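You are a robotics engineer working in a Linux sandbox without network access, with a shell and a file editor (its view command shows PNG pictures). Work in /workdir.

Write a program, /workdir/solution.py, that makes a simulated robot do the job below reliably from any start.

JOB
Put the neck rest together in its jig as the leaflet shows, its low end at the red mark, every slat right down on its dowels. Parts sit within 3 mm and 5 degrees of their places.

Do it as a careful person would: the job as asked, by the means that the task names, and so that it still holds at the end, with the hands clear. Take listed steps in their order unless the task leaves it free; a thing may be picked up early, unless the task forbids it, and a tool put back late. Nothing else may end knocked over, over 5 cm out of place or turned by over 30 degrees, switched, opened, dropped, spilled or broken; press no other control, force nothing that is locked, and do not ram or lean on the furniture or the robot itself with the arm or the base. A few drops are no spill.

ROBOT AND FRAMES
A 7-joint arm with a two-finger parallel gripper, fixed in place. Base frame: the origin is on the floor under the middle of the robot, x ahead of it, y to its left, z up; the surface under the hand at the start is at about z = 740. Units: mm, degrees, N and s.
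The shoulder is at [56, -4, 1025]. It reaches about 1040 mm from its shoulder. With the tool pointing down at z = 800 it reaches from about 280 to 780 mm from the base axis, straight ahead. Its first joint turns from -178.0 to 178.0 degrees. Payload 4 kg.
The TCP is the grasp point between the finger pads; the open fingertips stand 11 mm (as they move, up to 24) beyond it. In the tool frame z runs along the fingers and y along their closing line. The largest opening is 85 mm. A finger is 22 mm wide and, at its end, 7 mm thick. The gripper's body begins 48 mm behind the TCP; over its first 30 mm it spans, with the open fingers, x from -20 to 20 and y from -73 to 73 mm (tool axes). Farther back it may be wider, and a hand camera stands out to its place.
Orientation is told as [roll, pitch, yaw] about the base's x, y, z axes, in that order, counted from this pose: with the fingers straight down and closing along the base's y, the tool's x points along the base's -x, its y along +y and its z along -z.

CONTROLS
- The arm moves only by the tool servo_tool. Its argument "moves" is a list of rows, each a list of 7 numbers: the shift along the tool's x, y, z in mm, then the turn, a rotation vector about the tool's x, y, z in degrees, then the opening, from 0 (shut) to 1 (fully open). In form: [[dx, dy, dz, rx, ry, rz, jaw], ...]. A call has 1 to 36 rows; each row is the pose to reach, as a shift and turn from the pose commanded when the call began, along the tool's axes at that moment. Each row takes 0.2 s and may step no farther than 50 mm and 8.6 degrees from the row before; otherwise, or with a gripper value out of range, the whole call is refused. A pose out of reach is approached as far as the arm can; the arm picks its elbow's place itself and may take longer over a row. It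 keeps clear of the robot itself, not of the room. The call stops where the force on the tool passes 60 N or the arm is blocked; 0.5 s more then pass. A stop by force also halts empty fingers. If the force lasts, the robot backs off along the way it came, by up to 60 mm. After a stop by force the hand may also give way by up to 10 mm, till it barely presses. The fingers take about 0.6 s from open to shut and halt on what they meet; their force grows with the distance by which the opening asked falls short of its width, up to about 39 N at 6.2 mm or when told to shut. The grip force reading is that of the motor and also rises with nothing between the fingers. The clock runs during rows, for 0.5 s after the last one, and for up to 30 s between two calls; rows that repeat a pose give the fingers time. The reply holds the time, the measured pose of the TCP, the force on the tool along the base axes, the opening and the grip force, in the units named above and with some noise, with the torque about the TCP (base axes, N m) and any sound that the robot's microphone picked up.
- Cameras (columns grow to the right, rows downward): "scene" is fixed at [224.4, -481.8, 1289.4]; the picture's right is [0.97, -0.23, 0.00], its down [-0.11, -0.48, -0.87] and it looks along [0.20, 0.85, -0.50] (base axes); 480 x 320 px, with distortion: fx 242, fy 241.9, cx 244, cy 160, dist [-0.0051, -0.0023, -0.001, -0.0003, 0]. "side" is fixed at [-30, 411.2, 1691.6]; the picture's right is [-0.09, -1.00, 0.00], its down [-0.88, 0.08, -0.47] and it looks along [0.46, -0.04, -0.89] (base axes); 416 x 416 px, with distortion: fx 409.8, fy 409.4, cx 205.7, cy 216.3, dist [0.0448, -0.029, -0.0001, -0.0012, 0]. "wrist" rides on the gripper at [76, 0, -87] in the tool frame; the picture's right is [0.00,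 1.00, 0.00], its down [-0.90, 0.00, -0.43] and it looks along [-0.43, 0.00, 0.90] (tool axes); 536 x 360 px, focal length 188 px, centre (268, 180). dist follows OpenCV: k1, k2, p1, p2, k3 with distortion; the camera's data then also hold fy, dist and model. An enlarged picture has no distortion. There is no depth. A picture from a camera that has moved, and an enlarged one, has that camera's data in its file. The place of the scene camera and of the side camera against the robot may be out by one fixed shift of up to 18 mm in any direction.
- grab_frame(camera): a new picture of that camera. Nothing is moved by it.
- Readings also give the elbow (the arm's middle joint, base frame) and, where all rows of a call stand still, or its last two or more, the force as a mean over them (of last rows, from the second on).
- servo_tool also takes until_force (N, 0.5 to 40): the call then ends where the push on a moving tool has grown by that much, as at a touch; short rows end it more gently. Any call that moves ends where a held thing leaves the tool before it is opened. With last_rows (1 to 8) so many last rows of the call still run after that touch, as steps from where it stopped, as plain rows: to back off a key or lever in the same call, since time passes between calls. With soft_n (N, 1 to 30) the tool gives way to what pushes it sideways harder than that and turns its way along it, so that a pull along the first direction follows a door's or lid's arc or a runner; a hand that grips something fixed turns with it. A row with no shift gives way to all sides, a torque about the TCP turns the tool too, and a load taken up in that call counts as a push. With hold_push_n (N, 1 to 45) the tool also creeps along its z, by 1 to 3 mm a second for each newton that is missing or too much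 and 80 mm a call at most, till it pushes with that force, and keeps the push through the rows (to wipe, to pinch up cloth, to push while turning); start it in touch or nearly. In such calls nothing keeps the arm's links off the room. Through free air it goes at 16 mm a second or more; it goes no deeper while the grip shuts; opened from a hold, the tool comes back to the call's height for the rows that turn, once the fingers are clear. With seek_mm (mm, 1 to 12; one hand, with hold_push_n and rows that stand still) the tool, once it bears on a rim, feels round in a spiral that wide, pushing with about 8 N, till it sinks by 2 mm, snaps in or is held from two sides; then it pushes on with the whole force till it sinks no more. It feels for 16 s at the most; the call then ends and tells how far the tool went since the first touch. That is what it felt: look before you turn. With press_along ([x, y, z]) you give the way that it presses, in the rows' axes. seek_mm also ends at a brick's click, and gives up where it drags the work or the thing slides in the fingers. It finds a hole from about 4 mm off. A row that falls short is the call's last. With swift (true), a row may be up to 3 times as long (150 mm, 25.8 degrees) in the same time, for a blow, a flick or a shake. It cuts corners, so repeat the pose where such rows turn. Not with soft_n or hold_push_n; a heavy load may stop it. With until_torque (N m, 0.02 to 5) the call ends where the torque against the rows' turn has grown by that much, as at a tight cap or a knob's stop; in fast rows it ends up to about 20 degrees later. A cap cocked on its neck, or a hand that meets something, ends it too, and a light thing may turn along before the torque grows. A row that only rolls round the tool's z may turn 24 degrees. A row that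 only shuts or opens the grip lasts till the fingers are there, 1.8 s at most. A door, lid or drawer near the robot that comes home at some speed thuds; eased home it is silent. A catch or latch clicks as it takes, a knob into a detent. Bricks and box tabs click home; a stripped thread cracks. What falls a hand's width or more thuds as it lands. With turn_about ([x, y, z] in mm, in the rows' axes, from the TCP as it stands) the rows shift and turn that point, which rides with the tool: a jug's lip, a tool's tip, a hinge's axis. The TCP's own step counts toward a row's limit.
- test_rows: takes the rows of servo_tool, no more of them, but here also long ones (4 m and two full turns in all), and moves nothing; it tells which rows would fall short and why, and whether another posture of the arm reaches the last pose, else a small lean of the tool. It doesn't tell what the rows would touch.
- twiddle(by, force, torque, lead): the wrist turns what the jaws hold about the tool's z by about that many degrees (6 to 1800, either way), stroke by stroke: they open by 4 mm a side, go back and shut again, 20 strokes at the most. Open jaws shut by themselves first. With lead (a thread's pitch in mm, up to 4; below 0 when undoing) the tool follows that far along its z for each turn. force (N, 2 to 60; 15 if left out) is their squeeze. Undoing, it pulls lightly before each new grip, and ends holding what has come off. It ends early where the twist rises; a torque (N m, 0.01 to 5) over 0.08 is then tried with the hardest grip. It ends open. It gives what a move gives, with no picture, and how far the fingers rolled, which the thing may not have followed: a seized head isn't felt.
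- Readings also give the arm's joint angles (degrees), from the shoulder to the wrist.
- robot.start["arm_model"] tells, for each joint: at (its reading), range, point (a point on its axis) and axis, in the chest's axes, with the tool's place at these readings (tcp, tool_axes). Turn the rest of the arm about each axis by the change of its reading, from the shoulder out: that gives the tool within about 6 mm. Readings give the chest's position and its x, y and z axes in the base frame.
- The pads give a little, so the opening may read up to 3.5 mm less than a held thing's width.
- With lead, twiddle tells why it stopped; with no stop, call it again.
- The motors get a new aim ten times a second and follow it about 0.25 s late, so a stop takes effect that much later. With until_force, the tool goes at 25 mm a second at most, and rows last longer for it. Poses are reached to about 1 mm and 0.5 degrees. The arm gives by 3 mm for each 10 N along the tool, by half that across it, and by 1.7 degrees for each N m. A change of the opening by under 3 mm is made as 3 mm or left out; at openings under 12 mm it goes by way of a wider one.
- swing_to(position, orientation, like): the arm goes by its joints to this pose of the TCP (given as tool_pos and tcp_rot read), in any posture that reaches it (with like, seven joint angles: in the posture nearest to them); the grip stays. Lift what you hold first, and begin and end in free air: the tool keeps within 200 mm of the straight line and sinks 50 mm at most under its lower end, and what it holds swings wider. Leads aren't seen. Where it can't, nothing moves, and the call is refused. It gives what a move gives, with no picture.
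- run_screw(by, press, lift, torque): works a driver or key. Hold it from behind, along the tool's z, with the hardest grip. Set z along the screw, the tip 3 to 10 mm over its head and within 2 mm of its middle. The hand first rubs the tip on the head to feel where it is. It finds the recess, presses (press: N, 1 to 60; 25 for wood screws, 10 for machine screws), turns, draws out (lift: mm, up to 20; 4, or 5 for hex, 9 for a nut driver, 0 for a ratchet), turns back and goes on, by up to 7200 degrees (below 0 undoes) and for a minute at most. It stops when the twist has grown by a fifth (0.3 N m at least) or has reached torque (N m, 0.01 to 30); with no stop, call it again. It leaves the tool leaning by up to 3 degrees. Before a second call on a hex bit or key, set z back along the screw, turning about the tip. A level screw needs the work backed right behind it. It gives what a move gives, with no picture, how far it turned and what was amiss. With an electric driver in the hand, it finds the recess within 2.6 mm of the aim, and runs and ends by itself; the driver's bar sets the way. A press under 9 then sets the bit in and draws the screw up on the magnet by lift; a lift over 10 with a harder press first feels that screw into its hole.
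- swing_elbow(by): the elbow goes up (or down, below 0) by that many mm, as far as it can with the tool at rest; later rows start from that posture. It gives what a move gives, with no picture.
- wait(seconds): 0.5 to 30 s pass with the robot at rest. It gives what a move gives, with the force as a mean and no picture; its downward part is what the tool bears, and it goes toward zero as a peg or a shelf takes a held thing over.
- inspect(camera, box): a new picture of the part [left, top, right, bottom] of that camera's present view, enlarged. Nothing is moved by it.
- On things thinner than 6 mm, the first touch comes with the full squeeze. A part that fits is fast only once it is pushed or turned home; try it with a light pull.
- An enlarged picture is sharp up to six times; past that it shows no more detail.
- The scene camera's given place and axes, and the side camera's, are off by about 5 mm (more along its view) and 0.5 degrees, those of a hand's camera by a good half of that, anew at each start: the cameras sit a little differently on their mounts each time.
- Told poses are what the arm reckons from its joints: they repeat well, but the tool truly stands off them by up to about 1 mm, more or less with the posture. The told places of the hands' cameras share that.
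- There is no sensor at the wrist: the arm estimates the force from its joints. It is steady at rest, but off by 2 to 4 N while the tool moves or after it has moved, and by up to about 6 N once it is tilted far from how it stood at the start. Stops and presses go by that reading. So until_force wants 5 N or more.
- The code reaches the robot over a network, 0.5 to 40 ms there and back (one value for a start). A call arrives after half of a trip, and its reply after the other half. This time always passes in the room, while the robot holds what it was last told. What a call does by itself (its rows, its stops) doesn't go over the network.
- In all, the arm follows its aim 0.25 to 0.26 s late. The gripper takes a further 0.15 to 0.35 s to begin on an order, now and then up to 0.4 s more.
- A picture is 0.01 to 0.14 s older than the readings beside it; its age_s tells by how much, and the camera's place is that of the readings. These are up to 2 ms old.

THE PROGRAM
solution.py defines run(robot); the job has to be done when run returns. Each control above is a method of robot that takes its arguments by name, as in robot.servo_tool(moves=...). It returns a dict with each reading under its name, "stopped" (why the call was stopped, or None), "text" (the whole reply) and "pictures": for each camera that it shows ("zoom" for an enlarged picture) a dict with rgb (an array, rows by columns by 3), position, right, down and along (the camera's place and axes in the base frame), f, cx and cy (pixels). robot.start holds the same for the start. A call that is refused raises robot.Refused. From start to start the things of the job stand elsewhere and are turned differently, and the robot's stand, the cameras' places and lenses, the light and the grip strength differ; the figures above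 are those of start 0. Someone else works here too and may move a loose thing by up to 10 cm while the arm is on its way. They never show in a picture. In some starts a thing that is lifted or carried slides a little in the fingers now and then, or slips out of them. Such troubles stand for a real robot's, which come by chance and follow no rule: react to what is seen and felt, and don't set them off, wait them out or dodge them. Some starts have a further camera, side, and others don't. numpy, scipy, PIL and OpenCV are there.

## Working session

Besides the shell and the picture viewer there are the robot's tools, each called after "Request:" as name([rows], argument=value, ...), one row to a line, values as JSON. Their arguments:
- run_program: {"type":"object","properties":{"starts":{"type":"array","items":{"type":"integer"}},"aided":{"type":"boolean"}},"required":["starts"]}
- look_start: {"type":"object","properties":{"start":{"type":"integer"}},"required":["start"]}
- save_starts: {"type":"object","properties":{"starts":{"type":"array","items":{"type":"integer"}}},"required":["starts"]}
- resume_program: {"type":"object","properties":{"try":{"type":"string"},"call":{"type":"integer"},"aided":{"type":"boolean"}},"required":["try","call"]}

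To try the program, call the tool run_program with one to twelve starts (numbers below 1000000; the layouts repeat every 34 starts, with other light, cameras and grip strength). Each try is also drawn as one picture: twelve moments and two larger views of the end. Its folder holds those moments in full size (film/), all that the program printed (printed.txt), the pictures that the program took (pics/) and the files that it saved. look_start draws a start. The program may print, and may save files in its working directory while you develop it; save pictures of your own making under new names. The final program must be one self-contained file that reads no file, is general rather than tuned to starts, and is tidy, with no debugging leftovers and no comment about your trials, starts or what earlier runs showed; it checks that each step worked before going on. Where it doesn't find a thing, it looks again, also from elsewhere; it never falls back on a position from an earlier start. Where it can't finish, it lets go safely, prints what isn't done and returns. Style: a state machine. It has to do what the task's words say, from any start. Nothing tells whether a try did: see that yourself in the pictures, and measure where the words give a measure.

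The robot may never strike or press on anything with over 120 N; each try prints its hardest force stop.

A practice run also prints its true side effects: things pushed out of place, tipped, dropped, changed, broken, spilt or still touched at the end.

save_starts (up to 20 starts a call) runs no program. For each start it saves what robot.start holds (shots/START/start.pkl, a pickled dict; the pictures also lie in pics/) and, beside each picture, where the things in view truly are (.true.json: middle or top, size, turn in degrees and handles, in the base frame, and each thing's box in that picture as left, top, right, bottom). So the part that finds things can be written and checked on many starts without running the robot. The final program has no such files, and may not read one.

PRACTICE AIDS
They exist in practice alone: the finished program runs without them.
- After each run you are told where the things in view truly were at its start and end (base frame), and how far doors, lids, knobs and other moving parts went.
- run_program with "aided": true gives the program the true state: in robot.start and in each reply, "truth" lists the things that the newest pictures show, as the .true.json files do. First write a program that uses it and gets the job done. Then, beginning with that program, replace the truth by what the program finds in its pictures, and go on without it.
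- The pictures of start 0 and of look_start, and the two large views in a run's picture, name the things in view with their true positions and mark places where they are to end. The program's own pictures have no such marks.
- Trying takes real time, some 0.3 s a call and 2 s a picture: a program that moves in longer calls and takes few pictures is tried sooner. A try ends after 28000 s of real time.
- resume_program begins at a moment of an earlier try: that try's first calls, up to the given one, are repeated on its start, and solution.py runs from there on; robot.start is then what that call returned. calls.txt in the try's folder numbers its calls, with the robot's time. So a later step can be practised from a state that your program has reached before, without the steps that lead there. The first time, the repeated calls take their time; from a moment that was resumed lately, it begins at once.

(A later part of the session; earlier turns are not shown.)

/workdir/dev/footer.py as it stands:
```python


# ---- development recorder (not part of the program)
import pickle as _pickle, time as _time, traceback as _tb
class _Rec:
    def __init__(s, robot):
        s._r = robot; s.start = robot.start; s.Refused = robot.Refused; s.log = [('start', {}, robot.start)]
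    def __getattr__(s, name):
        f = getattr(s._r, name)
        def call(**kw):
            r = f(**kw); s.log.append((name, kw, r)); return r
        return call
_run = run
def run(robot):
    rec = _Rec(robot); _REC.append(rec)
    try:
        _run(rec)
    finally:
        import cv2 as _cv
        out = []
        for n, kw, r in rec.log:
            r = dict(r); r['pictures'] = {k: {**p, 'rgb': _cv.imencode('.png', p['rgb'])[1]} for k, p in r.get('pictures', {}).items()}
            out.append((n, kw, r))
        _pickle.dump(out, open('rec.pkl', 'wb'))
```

```bash
cd /workdir && ls && cat mk.sh && wc -l src/*.py dev/*.py && cat src/a_head.py src/b_geom.py
```

```text
dev
mk.sh
mont.py
pics
runs
shots
solution.py
src
start0
view
#!/bin/bash
cd /workdir
python3 - "$@" <<'P'
import glob,sys
t='\n\n\n'.join(open(f).read().strip('\n') for f in sorted(glob.glob('src/[a-z]_*.py')))+'\n'
open('dev/core.py','w').write(t+open('dev/debug.py').read())
open('solution.py','w').write(t+open('dev/debug.py').read()+''.join(open(f).read() for f in sys.argv[1:])+open('dev/footer.py').read())
P
    13 src/a_head.py
   283 src/b_geom.py
   180 src/c_view.py
    99 src/d_find.py
   147 src/e_arm.py
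   306 src/f_job.py
    29 dev/cal0.py
    28 dev/cal1.py
    30 dev/cal2.py
     8 dev/calls.py
    78 dev/cheekfit.py
    17 dev/col.py
  1038 dev/core.py
     7 dev/debug.py
    19 dev/det.py
    16 dev/det2.py
    18 dev/det3.py
    24 dev/footer.py
    41 dev/lib0.py
    31 dev/load.py
    12 dev/mont.py
    15 dev/notch_main.py
    17 dev/orth.py
    12 dev/show.py
  1039 dev/sol_v1.py
    17 dev/survey_main.py
    13 dev/t1.py
     8 dev/t2.py
    11 dev/truth.py
  3556 total
"""Assemble the neck rest in its jig: two stretchers, two cheeks, seven slats.

Everything is found with the hand's camera, whose mounting is first calibrated on the jig.
Poses are 4 x 4 matrices in the base frame (mm). A part's frame has x along its length
(a cheek's points to its high end), z up, and its origin in the middle of its underside.
"""
from dataclasses import dataclass
from itertools import product

import cv2
import numpy as np
from scipy.spatial.transform import Rotation

# ----------------------------------------------------------------------------- poses

X, Y, Z = np.eye(3)
TOOL_DOWN = np.diag([-1.0, 1.0, -1.0])


def pose(position=(0, 0, 0), rotation=np.eye(3)):
    matrix = np.eye(4)
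    matrix[:3, :3], matrix[:3, 3] = rotation, position
    return matrix


def turn(vector):
    return Rotation.from_rotvec(vector, degrees=True).as_matrix()


def turn_vector(rotation):
    return Rotation.from_matrix(rotation[:3, :3]).as_rotvec(degrees=True)


def level_pose(x, y, z, yaw):
    return pose((x, y, z), turn(Z * yaw))


def nudge(delta):
    """The pose for a shift (mm) and a rotation vector (degrees)."""
    return pose(delta[:3], turn(delta[3:]))


def shifted(matrix, shift):
    return pose(matrix[:3, 3] + shift, matrix[:3, :3])


def inverse(matrix):
    return pose(-matrix[:3, 3] @ matrix[:3, :3], matrix[:3, :3].T)


def apply(matrix, points):
    return np.asarray(points, float) @ matrix[:3, :3].T + matrix[:3, 3]


def offset(reference, matrix):
    """Shift and rotation vector that lead from one pose to another, in the first one's axes."""
    relative = inverse(reference) @ matrix
    return np.r_[relative[:3, 3], turn_vector(relative)]


def wrap(angle):
    return (angle + 180) % 360 - 180


def bearing(vector):
    return np.degrees(np.arctan2(vector[1], vector[0]))


def norm(vectors):
    return np.linalg.norm(vectors, axis=-1)


def unit(vectors):
    vectors = np.asarray(vectors, float)
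    return vectors / np.maximum(norm(vectors), 1e-9)[..., None]


def hand_axes(yaw, lean):
    """Fingers down, camera towards yaw, and the wrist leaning away from the camera's side."""
    return turn(Z * (yaw + 180)) @ TOOL_DOWN @ turn(Y * lean)


def box_corners(xs, ys, zs):
    return np.array(list(product(xs, ys, zs)), float)


# ----------------------------------------------------------------------------- the kit

PLATE = (104.0, 139.0, 12.0)       # the jig's half depth, half width and thickness
SLOT_X, NOTCH_Y = 70.0, 100.0      # where stretchers and cheeks sit in the jig
FACET, FACET_SLOPES = 40.0, np.array([4.0, 10.0, 16.0, 22.0, 22.0, 12.0, 0.0])
DOWEL_RADIUS, DOWEL_LENGTH = 4.0, 15.0
SLAT_COLOURS = ("pale", "dark", "pale", "pale", "pale", "dark", "pale")   # from the low end

CHEEK_X = np.r_[0, np.cumsum(FACET * np.cos(np.radians(FACET_SLOPES)))]
CHEEK_X -= CHEEK_X[-1] / 2
CHEEK_Z = 32.0 + np.r_[0, np.cumsum(FACET * np.sin(np.radians(FACET_SLOPES)))]
DOWELS = [pose((x, 0, z), turn(-Y * slope)) for x, z, slope in
          zip((CHEEK_X[1:] + CHEEK_X[:-1]) / 2, (CHEEK_Z[1:] + CHEEK_Z[:-1]) / 2, FACET_SLOPES)]

SHARP, ROUNDED, INNER = 0, 1, 2    # an edge shows always, only as outline, or only with both faces


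class Outline:
    """Points on a thing's edges, each with its tangent and the normals of its two faces."""

    def __init__(self):
        self.samples = np.zeros((0, 13))

    def add(self, point, tangent, first, second, sort):
        self.samples = np.vstack([self.samples, np.r_[point, unit(tangent), unit(first), unit(second), sort]])

    def line(self, start, end, first, second, sort=SHARP, spacing=6.0):
        start, end = np.array(start, float), np.array(end, float)
        count = round(norm(end - start) / spacing)
        for share in (np.arange(count) + 0.75) / (count + 0.5):
            self.add(start + share * (end - start), end - start, first, second, sort)

    def ring(self, frame, radius, height, first, second, sort=SHARP, count=12):
        """A circle about a frame's z; its faces' normals are given as (outward, upward)."""
        axis = frame[:3, 2]
        for angle in np.arange(count) * 360 / count:
            out = frame[:3, :3] @ turn(Z * angle) @ X
            self.add(frame[:3, 3] + radius * out + height * axis, np.cross(axis, out),
                     first[0] * out + first[1] * axis, second[0] * out + second[1] * axis, sort)

    def facing(self, eye):
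        """Points and tangents of the edges that face an eye at this place."""
        sight = eye - self.samples[:, :3]
        first = (sight * self.samples[:, 6:9]).sum(1) > 0
        second = (sight * self.samples[:, 9:12]).sum(1) > 0
        shown = np.choose(self.samples[:, 12].astype(int), [first | second, first ^ second, first & second])
        return self.samples[shown, :3], self.samples[shown, 3:6]

    def contains(self, points, margin=0.0):
        return np.zeros(points.shape[:-1], bool)


class Board(Outline):
    """A wooden part: a side profile (x, z, anticlockwise) of even thickness."""

    def __init__(self, profile, thickness, chamfer, grip_x=0.0):
        super().__init__()
        self.profile = np.array(profile, float)
        self.half_length, self.height = self.profile.max(0)
        self.thickness, self.grip_x, self.dowels = thickness, grip_x, []
        corners = np.insert(self.profile, 1, 0, axis=1)
        runs = unit(np.roll(corners, -1, 0) - corners)
        normals = np.cross(Y, runs)
        half = Y * thickness / 2
        for k, (start, end) in enumerate(zip(corners, np.roll(corners, -1, 0))):
            for side in (-1, 1):
                if normals[k, 2] > 0.5:
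                    bevel, sunk, inset = normals[k] + side * Y, -chamfer * normals[k], -chamfer * side * Y
                    self.line(start + side * half + sunk, end + side * half + sunk, side * Y, bevel)
                    self.line(start + side * half + inset, end + side * half + inset, bevel, normals[k], ROUNDED)
                else:
                    self.line(start + side * half, end + side * half, side * Y, normals[k])
            if runs[k] @ runs[k - 1] < 0.8:
                sort = INNER if runs[k] @ normals[k - 1] > 0 else SHARP
                self.line(start - half, start + half, normals[k - 1], normals[k], sort, spacing=2.5)
        upper = np.flatnonzero(normals[:, 2] > 0.5)[::-1]
        lower = np.flatnonzero(normals[:, 2] < -0.5)
        self.top_line = np.array([self.profile[(k + i) % len(corners)] for k in upper for i in (1, 0)]).T
        self.foot_line = np.array([self.profile[(k + i) % len(corners)] for k in lower for i in (0, 1)]).T

    def top(self, x):
        return np.interp(x, *self.top_line)

    def drill(self, x):
        frame = pose((x, 0, self.height))
        self.ring(frame, 4.3, -1.2, (-1, 1), (-1, 0), count=16)
        self.ring(frame, 5.5, 0.0, (0, 1), (-1, 1), ROUNDED, count=16)

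    def add_dowel(self, frame):
        self.dowels.append(frame)
        self.height = max(self.height, apply(frame, Z * DOWEL_LENGTH)[2])
        self.ring(frame, DOWEL_RADIUS, 0.0, (0, 1), (1, 0), INNER)
        self.ring(frame, DOWEL_RADIUS, DOWEL_LENGTH - 1.4, (1, 0), (1, 1))
        self.ring(frame, DOWEL_RADIUS - 1.4, DOWEL_LENGTH, (1, 1), (0, 1), ROUNDED)
        for angle in range(0, 360, 20):
            out, before, after = (frame[:3, :3] @ turn(Z * (angle + a)) @ X for a in (0, -10, 10))
            foot = frame[:3, 3] + DOWEL_RADIUS * out
            self.line(foot, foot + frame[:3, 2] * (DOWEL_LENGTH - 1.4), before, after, ROUNDED, spacing=4)

    def distance(self, points):
        """Roughly how far points (in the part's frame) lie from the wood; below 0 inside it."""
        x, y, z = np.moveaxis(points, -1, 0)
        gaps = np.stack([abs(x) - self.half_length, abs(y) - self.thickness / 2,
                         np.maximum(z - self.top(x), np.interp(x, *self.foot_line) - z)], -1)
        nearest = norm(np.maximum(gaps, 0)) + np.minimum(gaps.max(-1), 0)
        for frame in self.dowels:
            local = apply(inverse(frame), points)
            nearest = np.minimum(nearest, np.maximum(norm(local[..., :2]) - DOWEL_RADIUS,
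                                                     abs(local[..., 2] - DOWEL_LENGTH / 2) - DOWEL_LENGTH / 2))
        return nearest

    def contains(self, points, margin=0.0):
        return self.distance(points) < margin

    @property
    def corners(self):
        return box_corners((-self.half_length, self.half_length),
                           (-self.thickness / 2, self.thickness / 2), (0, self.height))


def make_stretcher():
    notch = [(12, 28), (10.5, 26.5), (10.5, 14), (-10.5, 14), (-10.5, 26.5), (-12, 28)]
    notches = [(x + dx, z) for x in (NOTCH_Y, -NOTCH_Y) for dx, z in notch]
    return Board([(-125, 0), (125, 0), (125, 28), *notches, (-125, 28)], 16.0, 0.8)


def make_cheek():
    notches = [(x + dx, z) for x in (-SLOT_X, SLOT_X) for dx, z in ((-8.5, 0), (-8.5, 14), (8.5, 14), (8.5, 0))]
    cheek = Board([(CHEEK_X[0], 0), *notches, (CHEEK_X[-1], 0), *zip(CHEEK_X[::-1], CHEEK_Z[::-1])],
                  20.0, 0.5, grip_x=25.0)
    for frame in DOWELS:
        cheek.add_dowel(frame)
    return cheek


def make_slat():
    slat = Board([(-140, 0), (140, 0), (140, 15), (-140, 15)], 29.0, 1.2)
    for x in (-NOTCH_Y, NOTCH_Y):
        slat.drill(x)
    return slat


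def make_jig():
    """The plate's rim, its screws and the red mark; the origin is the middle of its top."""
    jig = Outline()
    depth, width, thickness = PLATE
    for a, b in product((-1, 1), (-1, 1)):
        jig.ring(pose((96.0 * a, 131.0 * b, 0)), 4.0, 0.4, Z[1:], Z[1:], count=16)
    for side, (z, face) in product((-1, 1), ((0, Z), (-thickness, -Z))):
        jig.line((side * depth, -width, z), (side * depth, width, z), face, side * X, ROUNDED, spacing=12)
        jig.line((-48, side * width, z), (48, side * width, z), face, side * Y, ROUNDED, spacing=8)
    jig.line((-85, -35, 0.2), (-85, 35, 0.2), Z, Z)
    for side in (-1, 1):
        jig.line((-103, 35 * side, 0.2), (-85, 35 * side, 0.2), Z, Z, spacing=3)
    return jig


STRETCHER, CHEEK, SLAT, JIG = make_stretcher(), make_cheek(), make_slat(), make_jig()
SHAPES = {"stretcher": STRETCHER, "cheek": CHEEK, "pale": SLAT, "dark": SLAT}
JIG_CORNERS = box_corners((-PLATE[0], PLATE[0]), (-PLATE[1], PLATE[1]), (0,))


@dataclass(eq=False)
class Part:
    kind: str
    pose: np.ndarray

    @property
    def shape(self):
        return SHAPES[self.kind]

    @property
    def corners(self):
        return apply(self.pose, self.shape.corners)

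    def distance(self, points):
        return self.shape.distance(apply(inverse(self.pose), points))


# ----------------------------------------------------------------------------- the hand

MAX_OPENING = 85.0
CAMERA_IN_TOOL = pose((76.3, 0, -87), np.array([[0, 1, 0], [-0.9026, 0, -0.4305], [-0.4305, 0, 0.9026]]).T)


def fingertip_depth(opening):
    return np.interp(opening, (0, 17, 29, 45, 65, 85), (24.3, 24.1, 23.5, 21.8, 17.8, 11.0))


def hand_blocks(opening):
    """Corners of blocks (tool frame) that enclose the fingers and their links, then the body."""
    gap, tip = opening / 2, fingertip_depth(opening)
    blocks = []
    for side in (-1, 1):
        blocks += [box_corners((-11, 11), (side * gap, side * (gap + 7.5)), (tip - 38, tip)),
                   box_corners((-7, 7), (side * gap, side * (gap + 13.5)), (tip - 43, tip - 6)),
                   np.array([(x, side * y, z) for x in (-17, 17) for y, z in
                             ((gap, tip - 42), (gap + 31, tip - 46), (7, -78), (70, -70))])]
    return blocks + [box_corners((-20, 20), (-42, 42), (-90, -49))]


def hand_points(opening):
    """Points all over the hand and its camera (tool frame), for checks of clearance."""
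    blocks = hand_blocks(opening) + [box_corners((62, 98), (-22, 22), (-118, -82)),
                                     box_corners((-57, -30), (-20, 20), (-122, -84))]
    shares = np.array([[np.prod([s if bit else 1 - s for s, bit in zip(at, bits)])
                        for bits in product((0, 1), repeat=3)] for at in product((0, 0.5, 1), repeat=3)])
    return np.vstack([shares @ block for block in blocks])
```

```bash
cd /workdir && cat src/c_view.py src/d_find.py
```

```text
# ----------------------------------------------------------------------------- pictures

class View:
    """A picture and its camera; mount corrects the told place of the hand's camera."""

    def __init__(self, picture, mount=np.eye(4), opening=None):
        self.told = pose(picture["position"], np.column_stack([picture[k] for k in ("right", "down", "along")]))
        self.mount = mount
        self.focal = picture["f"]
        self.centre = np.array([picture["cx"], picture["cy"]]) - 0.5
        self.levels = picture["rgb"].astype(np.float32) + 20
        self.colour = np.log(self.levels)
        self.open = np.ones(self.colour.shape[:2], np.uint8)
        if opening is not None:
            for block in hand_blocks(opening):
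                pixels = self.project(apply(self.tool, block))
                cv2.fillConvexPoly(self.open, cv2.convexHull(np.round(pixels).astype(np.int32)), 0)
            self.open = cv2.erode(self.open, np.ones((2 * round(self.focal / 60) + 1,) * 2, np.uint8))
        self.open[:3] = self.open[-3:] = self.open[:, :3] = self.open[:, -3:] = 0

    @property
    def camera(self):
        return self.told @ self.mount

    @property
    def eye(self):
        return self.camera[:3, 3]

    @property
    def tool(self):
        return self.told @ inverse(CAMERA_IN_TOOL)

    def project(self, points):
        local = apply(inverse(self.camera), points)
        return local[..., :2] / np.maximum(local[..., 2:], 1.0) * self.focal + self.centre

    def sample(self, image, pixels, interpolation=cv2.INTER_LINEAR):
        """An image's values at an array of pixel places."""
        grid = np.clip(pixels, -9999, 9999).astype(np.float32).reshape(len(pixels), -1, 2)
        values = cv2.remap(image, grid, None, interpolation, borderMode=cv2.BORDER_REPLICATE)
        return values.reshape(pixels.shape[:-1] + image.shape[2:])

    def shows(self, pixels):
        return self.sample(self.open, pixels, cv2.INTER_NEAREST) > 0


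class Edges:
    """The edges of a thing that a view should show, and the contrast found across each."""

    STEP = 0.5           # pixels between samples across an edge
    FAINT = 0.035        # the least contrast that counts as an edge

    def __init__(self, view, shape, place, reach, others=()):
        eye = apply(inverse(place), view.eye)
        points, tangents = shape.facing(eye)
        rays = points[:, None] + unit(eye - points)[:, None] * np.geomspace(1.5, 110, 14)[:, None]
        hidden = shape.contains(rays, -0.3).any(1)
        for other in others:
            hidden |= (other.distance(apply(place, rays)) < -0.3).any(1)
        pixels = view.project(apply(place, points))
        keep = ~hidden & view.shows(pixels)
        self.view, self.points, self.pixels = view, points[keep], pixels[keep]
        self.count = keep.sum()
        if not self.count:
            return
        along = unit(view.project(apply(place, self.points + 0.1 * tangents[keep])) - self.pixels)
        self.across = along[:, ::-1] * (1, -1)
        self.scale = apply(inverse(view.camera) @ place, self.points)[:, 2] / view.focal    # mm per pixel
        half = int(min(reach / self.scale.min(), 60) / self.STEP) + 6
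        steps = np.arange(-half, half + 1) * self.STEP
        grid = (self.pixels[:, None, None] + steps[:, None, None] * self.across[:, None, None]
                + np.array([-1.0, 0.0, 1.0])[:, None] * along[:, None, None])
        colours = view.sample(view.levels, grid, cv2.INTER_CUBIC).mean(2)
        colours /= colours[:, half - 6:half + 7].mean(1, keepdims=True)
        self.contrast = norm(colours[:, 4:] - colours[:, :-4]) * view.shows(grid[:, 2:-2, 1])
        self.steps = steps[2:-2]

    def nearest(self, reach):
        """For each edge point the offset (mm) of the likeliest edge near it, and a weight."""
        before, middle, after = self.contrast[:, :-2], self.contrast[:, 1:-1], self.contrast[:, 2:]
        spread = np.maximum(reach, 1.2 * self.scale)[:, None]
        merit = (np.sqrt(middle) * ((middle >= before) & (middle > after) & (middle > self.FAINT))
                 * np.maximum(1 - (self.steps[1:-1] * self.scale[:, None] / (1.5 * spread)) ** 2, 0))
        rows, best = np.arange(self.count), merit.argmax(1)
        a, b, c = before[rows, best], middle[rows, best], after[rows, best]
        fine = np.clip(0.5 * (a - c) / np.minimum(a - 2 * b + c, -1e-6), -0.5, 0.5)
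        return (self.steps[1:-1][best] + fine * self.STEP) * self.scale, (merit.max(1) > 0) * b / (b + 0.15)

    def motion(self, place):
        """How far (mm) the points would move across their edges if the thing had this pose."""
        return ((self.view.project(apply(place, self.points)) - self.pixels) * self.across).sum(1) * self.scale


def robust_step(slopes, gaps, weights, reach, spread, so_far):
    """One weighted least-squares step that plays down outliers and heeds a prior spread."""
    prior = 1 / np.maximum(spread, 1e-4) ** 2
    step = np.zeros(len(spread))
    for width in (1.0, 0.6, 0.4, 0.3):
        trust = 4 * weights / (1 + ((gaps - slopes @ step) / (width * reach)) ** 2) ** 2
        step = np.linalg.solve(slopes.T @ (slopes * trust[:, None]) + np.diag(prior),
                               slopes.T @ (trust * gaps) - prior * so_far)
    return step


def fit(shape, place, views, spread, reaches=(3.0, 2.0, 1.2, 0.8), others=()):
    """Move a thing's pose till its edges lie on those in the views.

    spread tells how far the pose may be out, along and about the thing's own axes.
    """
    delta = np.zeros(6)
    for reach in reaches:
        now = place @ nudge(delta)
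        edges = [e for e in (Edges(view, shape, now, 1.5 * reach, others) for view in views) if e.count]
        if not edges:
            break
        gaps, weights = np.hstack([e.nearest(reach) for e in edges])
        slopes = np.array([np.hstack([e.motion(place @ nudge(delta + 0.01 * axis)) for e in edges])
                           for axis in np.eye(6)]).T / 0.01
        delta += robust_step(slopes, gaps, weights, reach, np.array(spread, float), delta)
    return place @ nudge(delta)


def agreement(shape, place, views, others=()):
    """How well (0 to 1) the views bear out a thing's lengthwise edges, and its crosswise ones."""
    hits, crosswise = [np.zeros(0)], [np.zeros(0, bool)]
    for edges in (Edges(view, shape, place, 3.0, others) for view in views):
        if edges.count:
            gaps, weights = edges.nearest(1.5)
            hits.append(weights * np.exp(-(gaps / np.maximum(0.9, 1.1 * edges.scale)) ** 2))
            crosswise.append(abs(edges.motion(place @ pose(X))) > 0.4)
    hits, crosswise = np.hstack(hits), np.hstack(crosswise)
    return tuple(hits[which].sum() / max(which.sum(), 18) for which in (~crosswise, crosswise))


def calibrate(views, jig):
    """Fit the jig's pose and the camera's mounting together; returns both."""
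    spread = np.array([5, 5, 8, 1, 1, 1, 50, 50, 50, 0, 0, 20.0])
    delta = np.zeros(12)

    def arrange(values):
        for view in views:
            view.mount = nudge(values[:6])
        return jig @ nudge(values[6:])

    for reach in (10.0, 7.0, 5.0, 3.5, 2.5, 1.8, 1.5, 1.5):
        edges = [e for e in (Edges(view, JIG, arrange(delta), 1.5 * reach) for view in views) if e.count]
        gaps, weights = np.hstack([e.nearest(reach) for e in edges])
        slopes = np.array([np.hstack([e.motion(arrange(delta + 0.01 * axis)) for e in edges])
                           for axis in np.eye(12)]).T / 0.01
        delta += robust_step(slopes, gaps, weights, reach, spread, delta)
    return arrange(delta), nudge(delta[:6])


def find_jig(view, height):
    """The jig's rough pose from a red bar at the rim of a green plate, with a score; or None."""
    cell, span = 3.0, 900.0
    xs = np.arange(-span, span, cell)
    grid = np.stack([*np.meshgrid(xs, xs), np.full((len(xs),) * 2, height)], -1)
    pixels = view.project(grid)
    colour, shown = view.sample(view.colour, pixels), view.shows(pixels)
    redness = colour[..., 0] - colour[..., 1]
    count, labels = cv2.connectedComponents(((redness > 0.55) & shown).astype(np.uint8))
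    plate = np.array(list(product(np.linspace(-70, 95, 12), np.linspace(-125, 125, 16), [0])))
    rim = np.array([(x, y, 0) for x in (-120, 120) for y in np.linspace(-125, 125, 16)])
    best = None
    for label in range(1, count):
        bar = grid[labels == label]
        if not 600 < len(bar) * cell ** 2 < 2600:
            continue
        for yaw in range(0, 360, 2):
            place = pose(bar.mean(0), turn(Z * yaw)) @ pose(94 * X)
            inner, outer = (view.project(apply(place, points)) for points in (plate, rim))
            if view.shows(inner).mean() > 0.6 and view.shows(outer).mean() > 0.4:
                greens = [(view.sample(view.colour, p) @ (-1, 1, 0))[view.shows(p)] for p in (inner, outer)]
                score = greens[0].mean() - greens[1].mean() - 0.004 * apply(inverse(place), bar)[:, 0].std()
                if score > 0.1 and (best is None or score > best[1]):
                    best = place, score
    return best


# ----------------------------------------------------------------------------- finding parts

def ramp(values, low, high):
    return np.clip((values - low) / (high - low), 0, 1)


def wood_maps(view):
    """For each kind of part, how much each pixel looks like its upper face, judged against the bench."""
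    colour = cv2.GaussianBlur(view.colour, (0, 0), 0.7)
    light, red = colour.mean(2), colour[..., 0] - colour[..., 1]
    warm = (view.open > 0) & (colour[..., 0] - colour[..., 2] > 0.08)
    warm |= not warm.any()
    red, shade = red - np.median(red[warm]), light - np.median(light[warm])
    weight = (warm & (shade > -0.35)).astype(np.float32) + 1e-3
    nearby = cv2.blur(light * weight, (91, 91)) / cv2.blur(weight, (91, 91))
    brown = ramp(red, 0.02, 0.045) * ramp(red, 0.13, 0.1) * ramp(shade, -0.5, -0.15)
    return {"stretcher": brown, "cheek": brown, "dark": ramp(red, 0.07, 0.1) * ramp(shade, -0.15, -0.3),
            "pale": ramp(light - nearby, 0.0, 0.12) * ramp(red, 0.05, 0.025) * warm}


def guesses(view, likeness, shape, level, count):
    """The likeliest poses of a part that stands at this level, by the look of its upper face."""
    def face(xs, ys):
        return np.array([(x, y, shape.top(x)) for x in xs for y in ys])

    def looks(points, spots, yaws):
        pixels = view.project(spots[:, None] + points @ turn(Z * yaws[:, None]).transpose(0, 2, 1))
        return (view.sample(likeness, pixels) * view.shows(pixels)).mean(1)

    length, half = shape.half_length, shape.thickness / 2
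    xs = np.linspace(4 - length, length - 4, 12)
    axis = np.arange(-900.0, 900.0, 4.0)
    spots = np.stack([*np.meshgrid(axis, axis), np.full((len(axis),) * 2, level)], -1) + view.eye * (1, 1, 0)
    pixels = view.project(spots + Z * shape.top(0))
    spots = spots[(view.sample(likeness, pixels) > 0.6) & view.shows(pixels)]
    found = [np.zeros((0, 5))]
    for yaw in np.arange(0.0, 360 if shape is CHEEK else 180, 2.0) * (len(spots) > 0):
        yaws = np.array([yaw])
        kept = spots[looks(face(xs[1::3], [0]), spots, yaws) > 0.5] if len(spots) else spots
        if len(kept):
            score = (looks(face(xs, (3 - half, 0, half - 3)), kept, yaws)
                     - 0.5 * looks(face(xs, (-half - 4, half + 4)), kept, yaws)
                     - 0.3 * looks(face((-length - 5, length + 5), (3 - half, 0, half - 3)), kept, yaws)
                     + 0.2 * looks(face((4 - length, length - 4), (3 - half, 0, half - 3)), kept, yaws))
            found.append(np.column_stack([kept, np.full(len(kept), yaw), score])[score > 0.5])
    found, places = np.vstack(found), []
    while len(found) and len(places) < count:
        best = found[found[:, 4].argmax()]
        places.append(level_pose(*best[:4]))
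        near = apply(inverse(places[-1]), found[:, :3])
        turned = abs(wrap(found[:, 3] - best[3]) if shape is CHEEK else wrap(2 * (found[:, 3] - best[3])) / 2)
        found = found[(abs(near[:, 0]) > 60) | (abs(near[:, 1]) > half + 3) | (turned > 12)]
    return places


ON_A_LEVEL = (8, 8, 0, 0, 0, 4)      # how far a guess at a standing part's pose may be out


def face_points(shape):
    return np.array([(x, 0, shape.top(x)) for x in np.linspace(-0.95, 0.95, 20) * shape.half_length])


def in_sight(view, points, others):
    """Which points a view shows, with none of these parts in front of them."""
    rays = points[:, None] + unit(view.eye - points)[:, None] * np.linspace(1.5, 150, 30)[:, None]
    seen = view.shows(view.project(points))
    for other in others:
        seen &= (other.distance(rays) > -0.3).all(1)
    return seen


def find_parts(views, kinds, level, known):
    """Parts of these kinds (as many as are listed, at most) that stand at a level, other than known ones."""
    maps, candidates = [wood_maps(view) for view in views], []
    for kind in set(kinds):
        for view, wood in zip(views, maps):
            for place in guesses(view, wood[kind], SHAPES[kind], level, 4 + kinds.count(kind)):
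                place = fit(SHAPES[kind], place, views, ON_A_LEVEL, (6.0, 4.0, 2.5, 1.8), known)
                candidates.append((np.prod(agreement(SHAPES[kind], place, views, known)), Part(kind, place)))
    found, missing = [], list(kinds)
    for _, part in sorted(candidates, key=lambda c: -c[0]):
        others, face = known + found, apply(part.pose, face_points(part.shape))
        if part.kind not in missing or any(other.distance(face - 5 * Z).min() < 2 for other in others):
            continue
        part.pose = fit(part.shape, part.pose, views, ON_A_LEVEL, (4.0, 2.5, 1.8), others)
        face = apply(part.pose, face_points(part.shape))
        wooden = [view.sample(wood[part.kind], view.project(face)) * in_sight(view, face, others)
                  for view, wood in zip(views, maps)]
        lengthwise, crosswise = agreement(part.shape, part.pose, views, others)
        if np.max(wooden, 0).mean() > 0.55 and lengthwise > 0.42 and crosswise > 0.3:
            found.append(part)
            missing.remove(part.kind)
    return found


def refit(shape, place, views, spread, slides, others=()):
    """Fit a part that may have slid along its length; returns its pose and how well the views bear it out."""
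    fits = [fit(shape, place @ pose(X * slide), views, spread, (4.0, 2.5, 1.5, 1.0), others) for slide in slides]
    return max(((f, np.prod(agreement(shape, f, views, others))) for f in fits), key=lambda c: c[1])
```

```bash
cd /workdir && cat src/e_arm.py
```

```text
# ----------------------------------------------------------------------------- the arm

WRIST_LENGTH = 309.5                 # from the wrist's centre to the TCP
WRIST_REACH = (285.0, 720.0)         # how near and how far the wrist's centre may be from the shoulder


class Trouble(Exception):
    """A step did not go as planned."""


class Arm:
    """Motions and pictures; every move is planned from the measured pose."""

    def __init__(self, robot):
        self.robot = robot
        self.reading = robot.start
        self.jaw = robot.start["gripper_width"]
        self.mount = np.eye(4)
        joints = robot.start["arm_model"]["point"]
        self.shoulder = np.array(robot.start["chest position"]) + (*joints[0][:2], joints[1][2])

    @property
    def pose(self):
        turned = Rotation.from_euler("xyz", self.reading["tcp_rot"], degrees=True).as_matrix()
        return pose(self.reading["tool_pos"], turned @ TOOL_DOWN)

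    @property
    def opening(self):
        return self.reading["gripper_width"]

    @property
    def force(self):
        return np.array(self.reading.get("mean force", self.reading["contact_force"]))

    def azimuth(self, place):
        return bearing(place[:3, 3] - self.shoulder)

    def twist(self, place):
        """How far the camera's side is turned from pointing straight away from the robot."""
        return wrap(bearing(place[:3, 0]) - self.azimuth(place))

    def reaches(self, place):
        span = norm(apply(place, -WRIST_LENGTH * Z) - self.shoulder)
        return WRIST_REACH[0] < span < WRIST_REACH[1] and abs(self.twist(place)) < 140

    def send(self, poses, **options):
        """Run through poses, given as if the tool stood just where it was told to; True if not stopped."""
        start, jaw = self.pose, float(np.clip(self.jaw / MAX_OPENING, 0, 1))
        self.reading = self.robot.servo_tool(moves=[[*offset(start, p).tolist(), jaw] for p in poses], **options)
        return self.reading["stopped"] is None

    def leg(self, start, end, speed, twist=None):
        """Eased rows from one pose straight to another, turning the way that the wrist can."""
        swing = wrap(self.azimuth(end) - self.azimuth(start))
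        yaw = swing + self.twist(end) - (self.twist(start) if twist is None else twist)
        rest = turn_vector(start[:3, :3].T @ turn(-Z * yaw) @ end[:3, :3])
        shift = end[:3, 3] - start[:3, 3]
        count = int(np.ceil(1.3 * max(norm(shift) / speed, (abs(yaw) + norm(rest)) / 7.0, 0.5)))
        shares = np.arange(1, count + 1) / count
        return [pose(start[:3, 3] + share * shift, turn(Z * yaw * share) @ start[:3, :3] @ turn(rest * share))
                for share in 0.45 * shares + 0.55 * shares ** 2 * (3 - 2 * shares)]

    def path(self, places, speed=40.0):
        return [row for start, end in zip(places, places[1:]) for row in self.leg(start, end, speed)]

    def follow(self, rows):
        """Run rows through free air, in as few calls as they allow."""
        while rows:
            start, count = self.pose, 1
            while count < min(len(rows), 34) and norm(turn_vector(inverse(start) @ rows[count])) < 100:
                count += 1
            batch, rows = rows[:count], rows[count:]
            finished = self.send(batch + batch[-1:] * (0 if rows else 2))
            miss = offset(batch[-1], self.pose)
            if not finished or norm(miss[:3]) > 8 or norm(miss[3:]) > 3:
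                raise Trouble(f"a move fell short ({self.reading['stopped'] or 'out of reach or blocked'})")
            rows = rows and batch[-1:] + rows

    def move(self, *places, speed=40.0):
        self.follow(self.path([self.pose, *places], speed))

    def feel(self, place, force, step=3.0):
        """Go straight to a pose in short rows; True if a touch of that force ended it."""
        start = self.pose
        miss = offset(start, place)
        count = int(np.clip(np.ceil(norm(miss[:3]) / step), 1, 34))
        rows = [start @ nudge(miss * (k + 1) / count) for k in range(count)]
        return not self.send(rows + rows[-1:], until_force=force)

    def unwind(self):
        """Turn the camera to the far side of the hand, towards the middle of the last joint's range."""
        start = self.pose
        angles = self.reading["joint angles"]
        twist = angles[6] + wrap(self.twist(start) - angles[6])
        self.follow(self.leg(start, pose(start[:3, 3], hand_axes(self.azimuth(start), 0)), 40.0, twist))

    @property
    def contorted(self):
        angles = self.reading["joint angles"]
        return abs(angles[2]) > 70 or abs(angles[4]) > 85 or angles[5] < 15

    def straighten(self):
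        """Swing the joints back to the plain posture, elbow up; this needs free air round the hand."""
        place = self.pose
        self.reading = self.robot.swing_to(position=self.reading["tool_pos"], orientation=self.reading["tcp_rot"],
                                           like=[self.azimuth(place), 20, 0, 90, 0, 70, self.twist(place)])

    def settle(self, place):
        """Go to a pose nearby, and trim it till it is about as exact as the arm gets."""
        for _ in range(4):
            miss = offset(place, self.pose)
            if norm(miss[:3]) + 1.5 * norm(miss[3:]) < 1.2:
                return
            self.move(place)

    def set_jaw(self, opening):
        self.jaw = opening
        self.send([self.pose] * 4)

    def look(self, points=None, margin=15.0):
        """A picture from the hand, enlarged as far as it still holds those of the points above the fingers."""
        if points is not None:
            whole = self.robot.start["pictures"]["wrist"]
            size = np.array(whole["rgb"].shape[1::-1])
            local = apply(inverse(self.pose @ CAMERA_IN_TOOL), points)
            depth = np.maximum(local[:, 2:], 20)
            low = np.clip(((local[:, :2] - margin) / depth * whole["f"]).min(0) + size / 2, 0, size)
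            high = np.clip(((local[:, :2] + margin) / depth * whole["f"]).max(0) + size / 2, 0, size * (1, 0.6))
            half = size / 2 * max(((high - low) / size).max(), 1 / 6)
            if half[0] < 0.45 * size[0]:
                middle = np.clip((low + high) / 2, half, size - half)
                box = [int(v) for v in (*(middle - half), *(middle + half))]
                return View(self.robot.inspect(camera="wrist", box=box)["pictures"]["zoom"], self.mount, self.opening)
        return View(self.robot.grab_frame(camera="wrist")["pictures"]["wrist"], self.mount, self.opening)

    def viewpoint(self, target, yaw, lean, distance):
        """A pose in reach, near the one asked for, that shows a target well above the fingers."""
        sight = turn(-Y * 8) @ Z
        for pull, more in sorted(product(range(0, 50, 8), range(-25, 26, 5)), key=lambda c: 1.5 * c[0] + abs(c[1])):
            outward = turn(Z * bearing(target - self.shoulder)) @ Y
            axes = turn(-outward * pull) @ hand_axes(yaw, lean + more)
            place = pose(target - axes @ (sight * distance + CAMERA_IN_TOOL[:3, 3]), axes)
            if self.reaches(place):
                return place
        raise Trouble("no viewpoint is in reach")
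```

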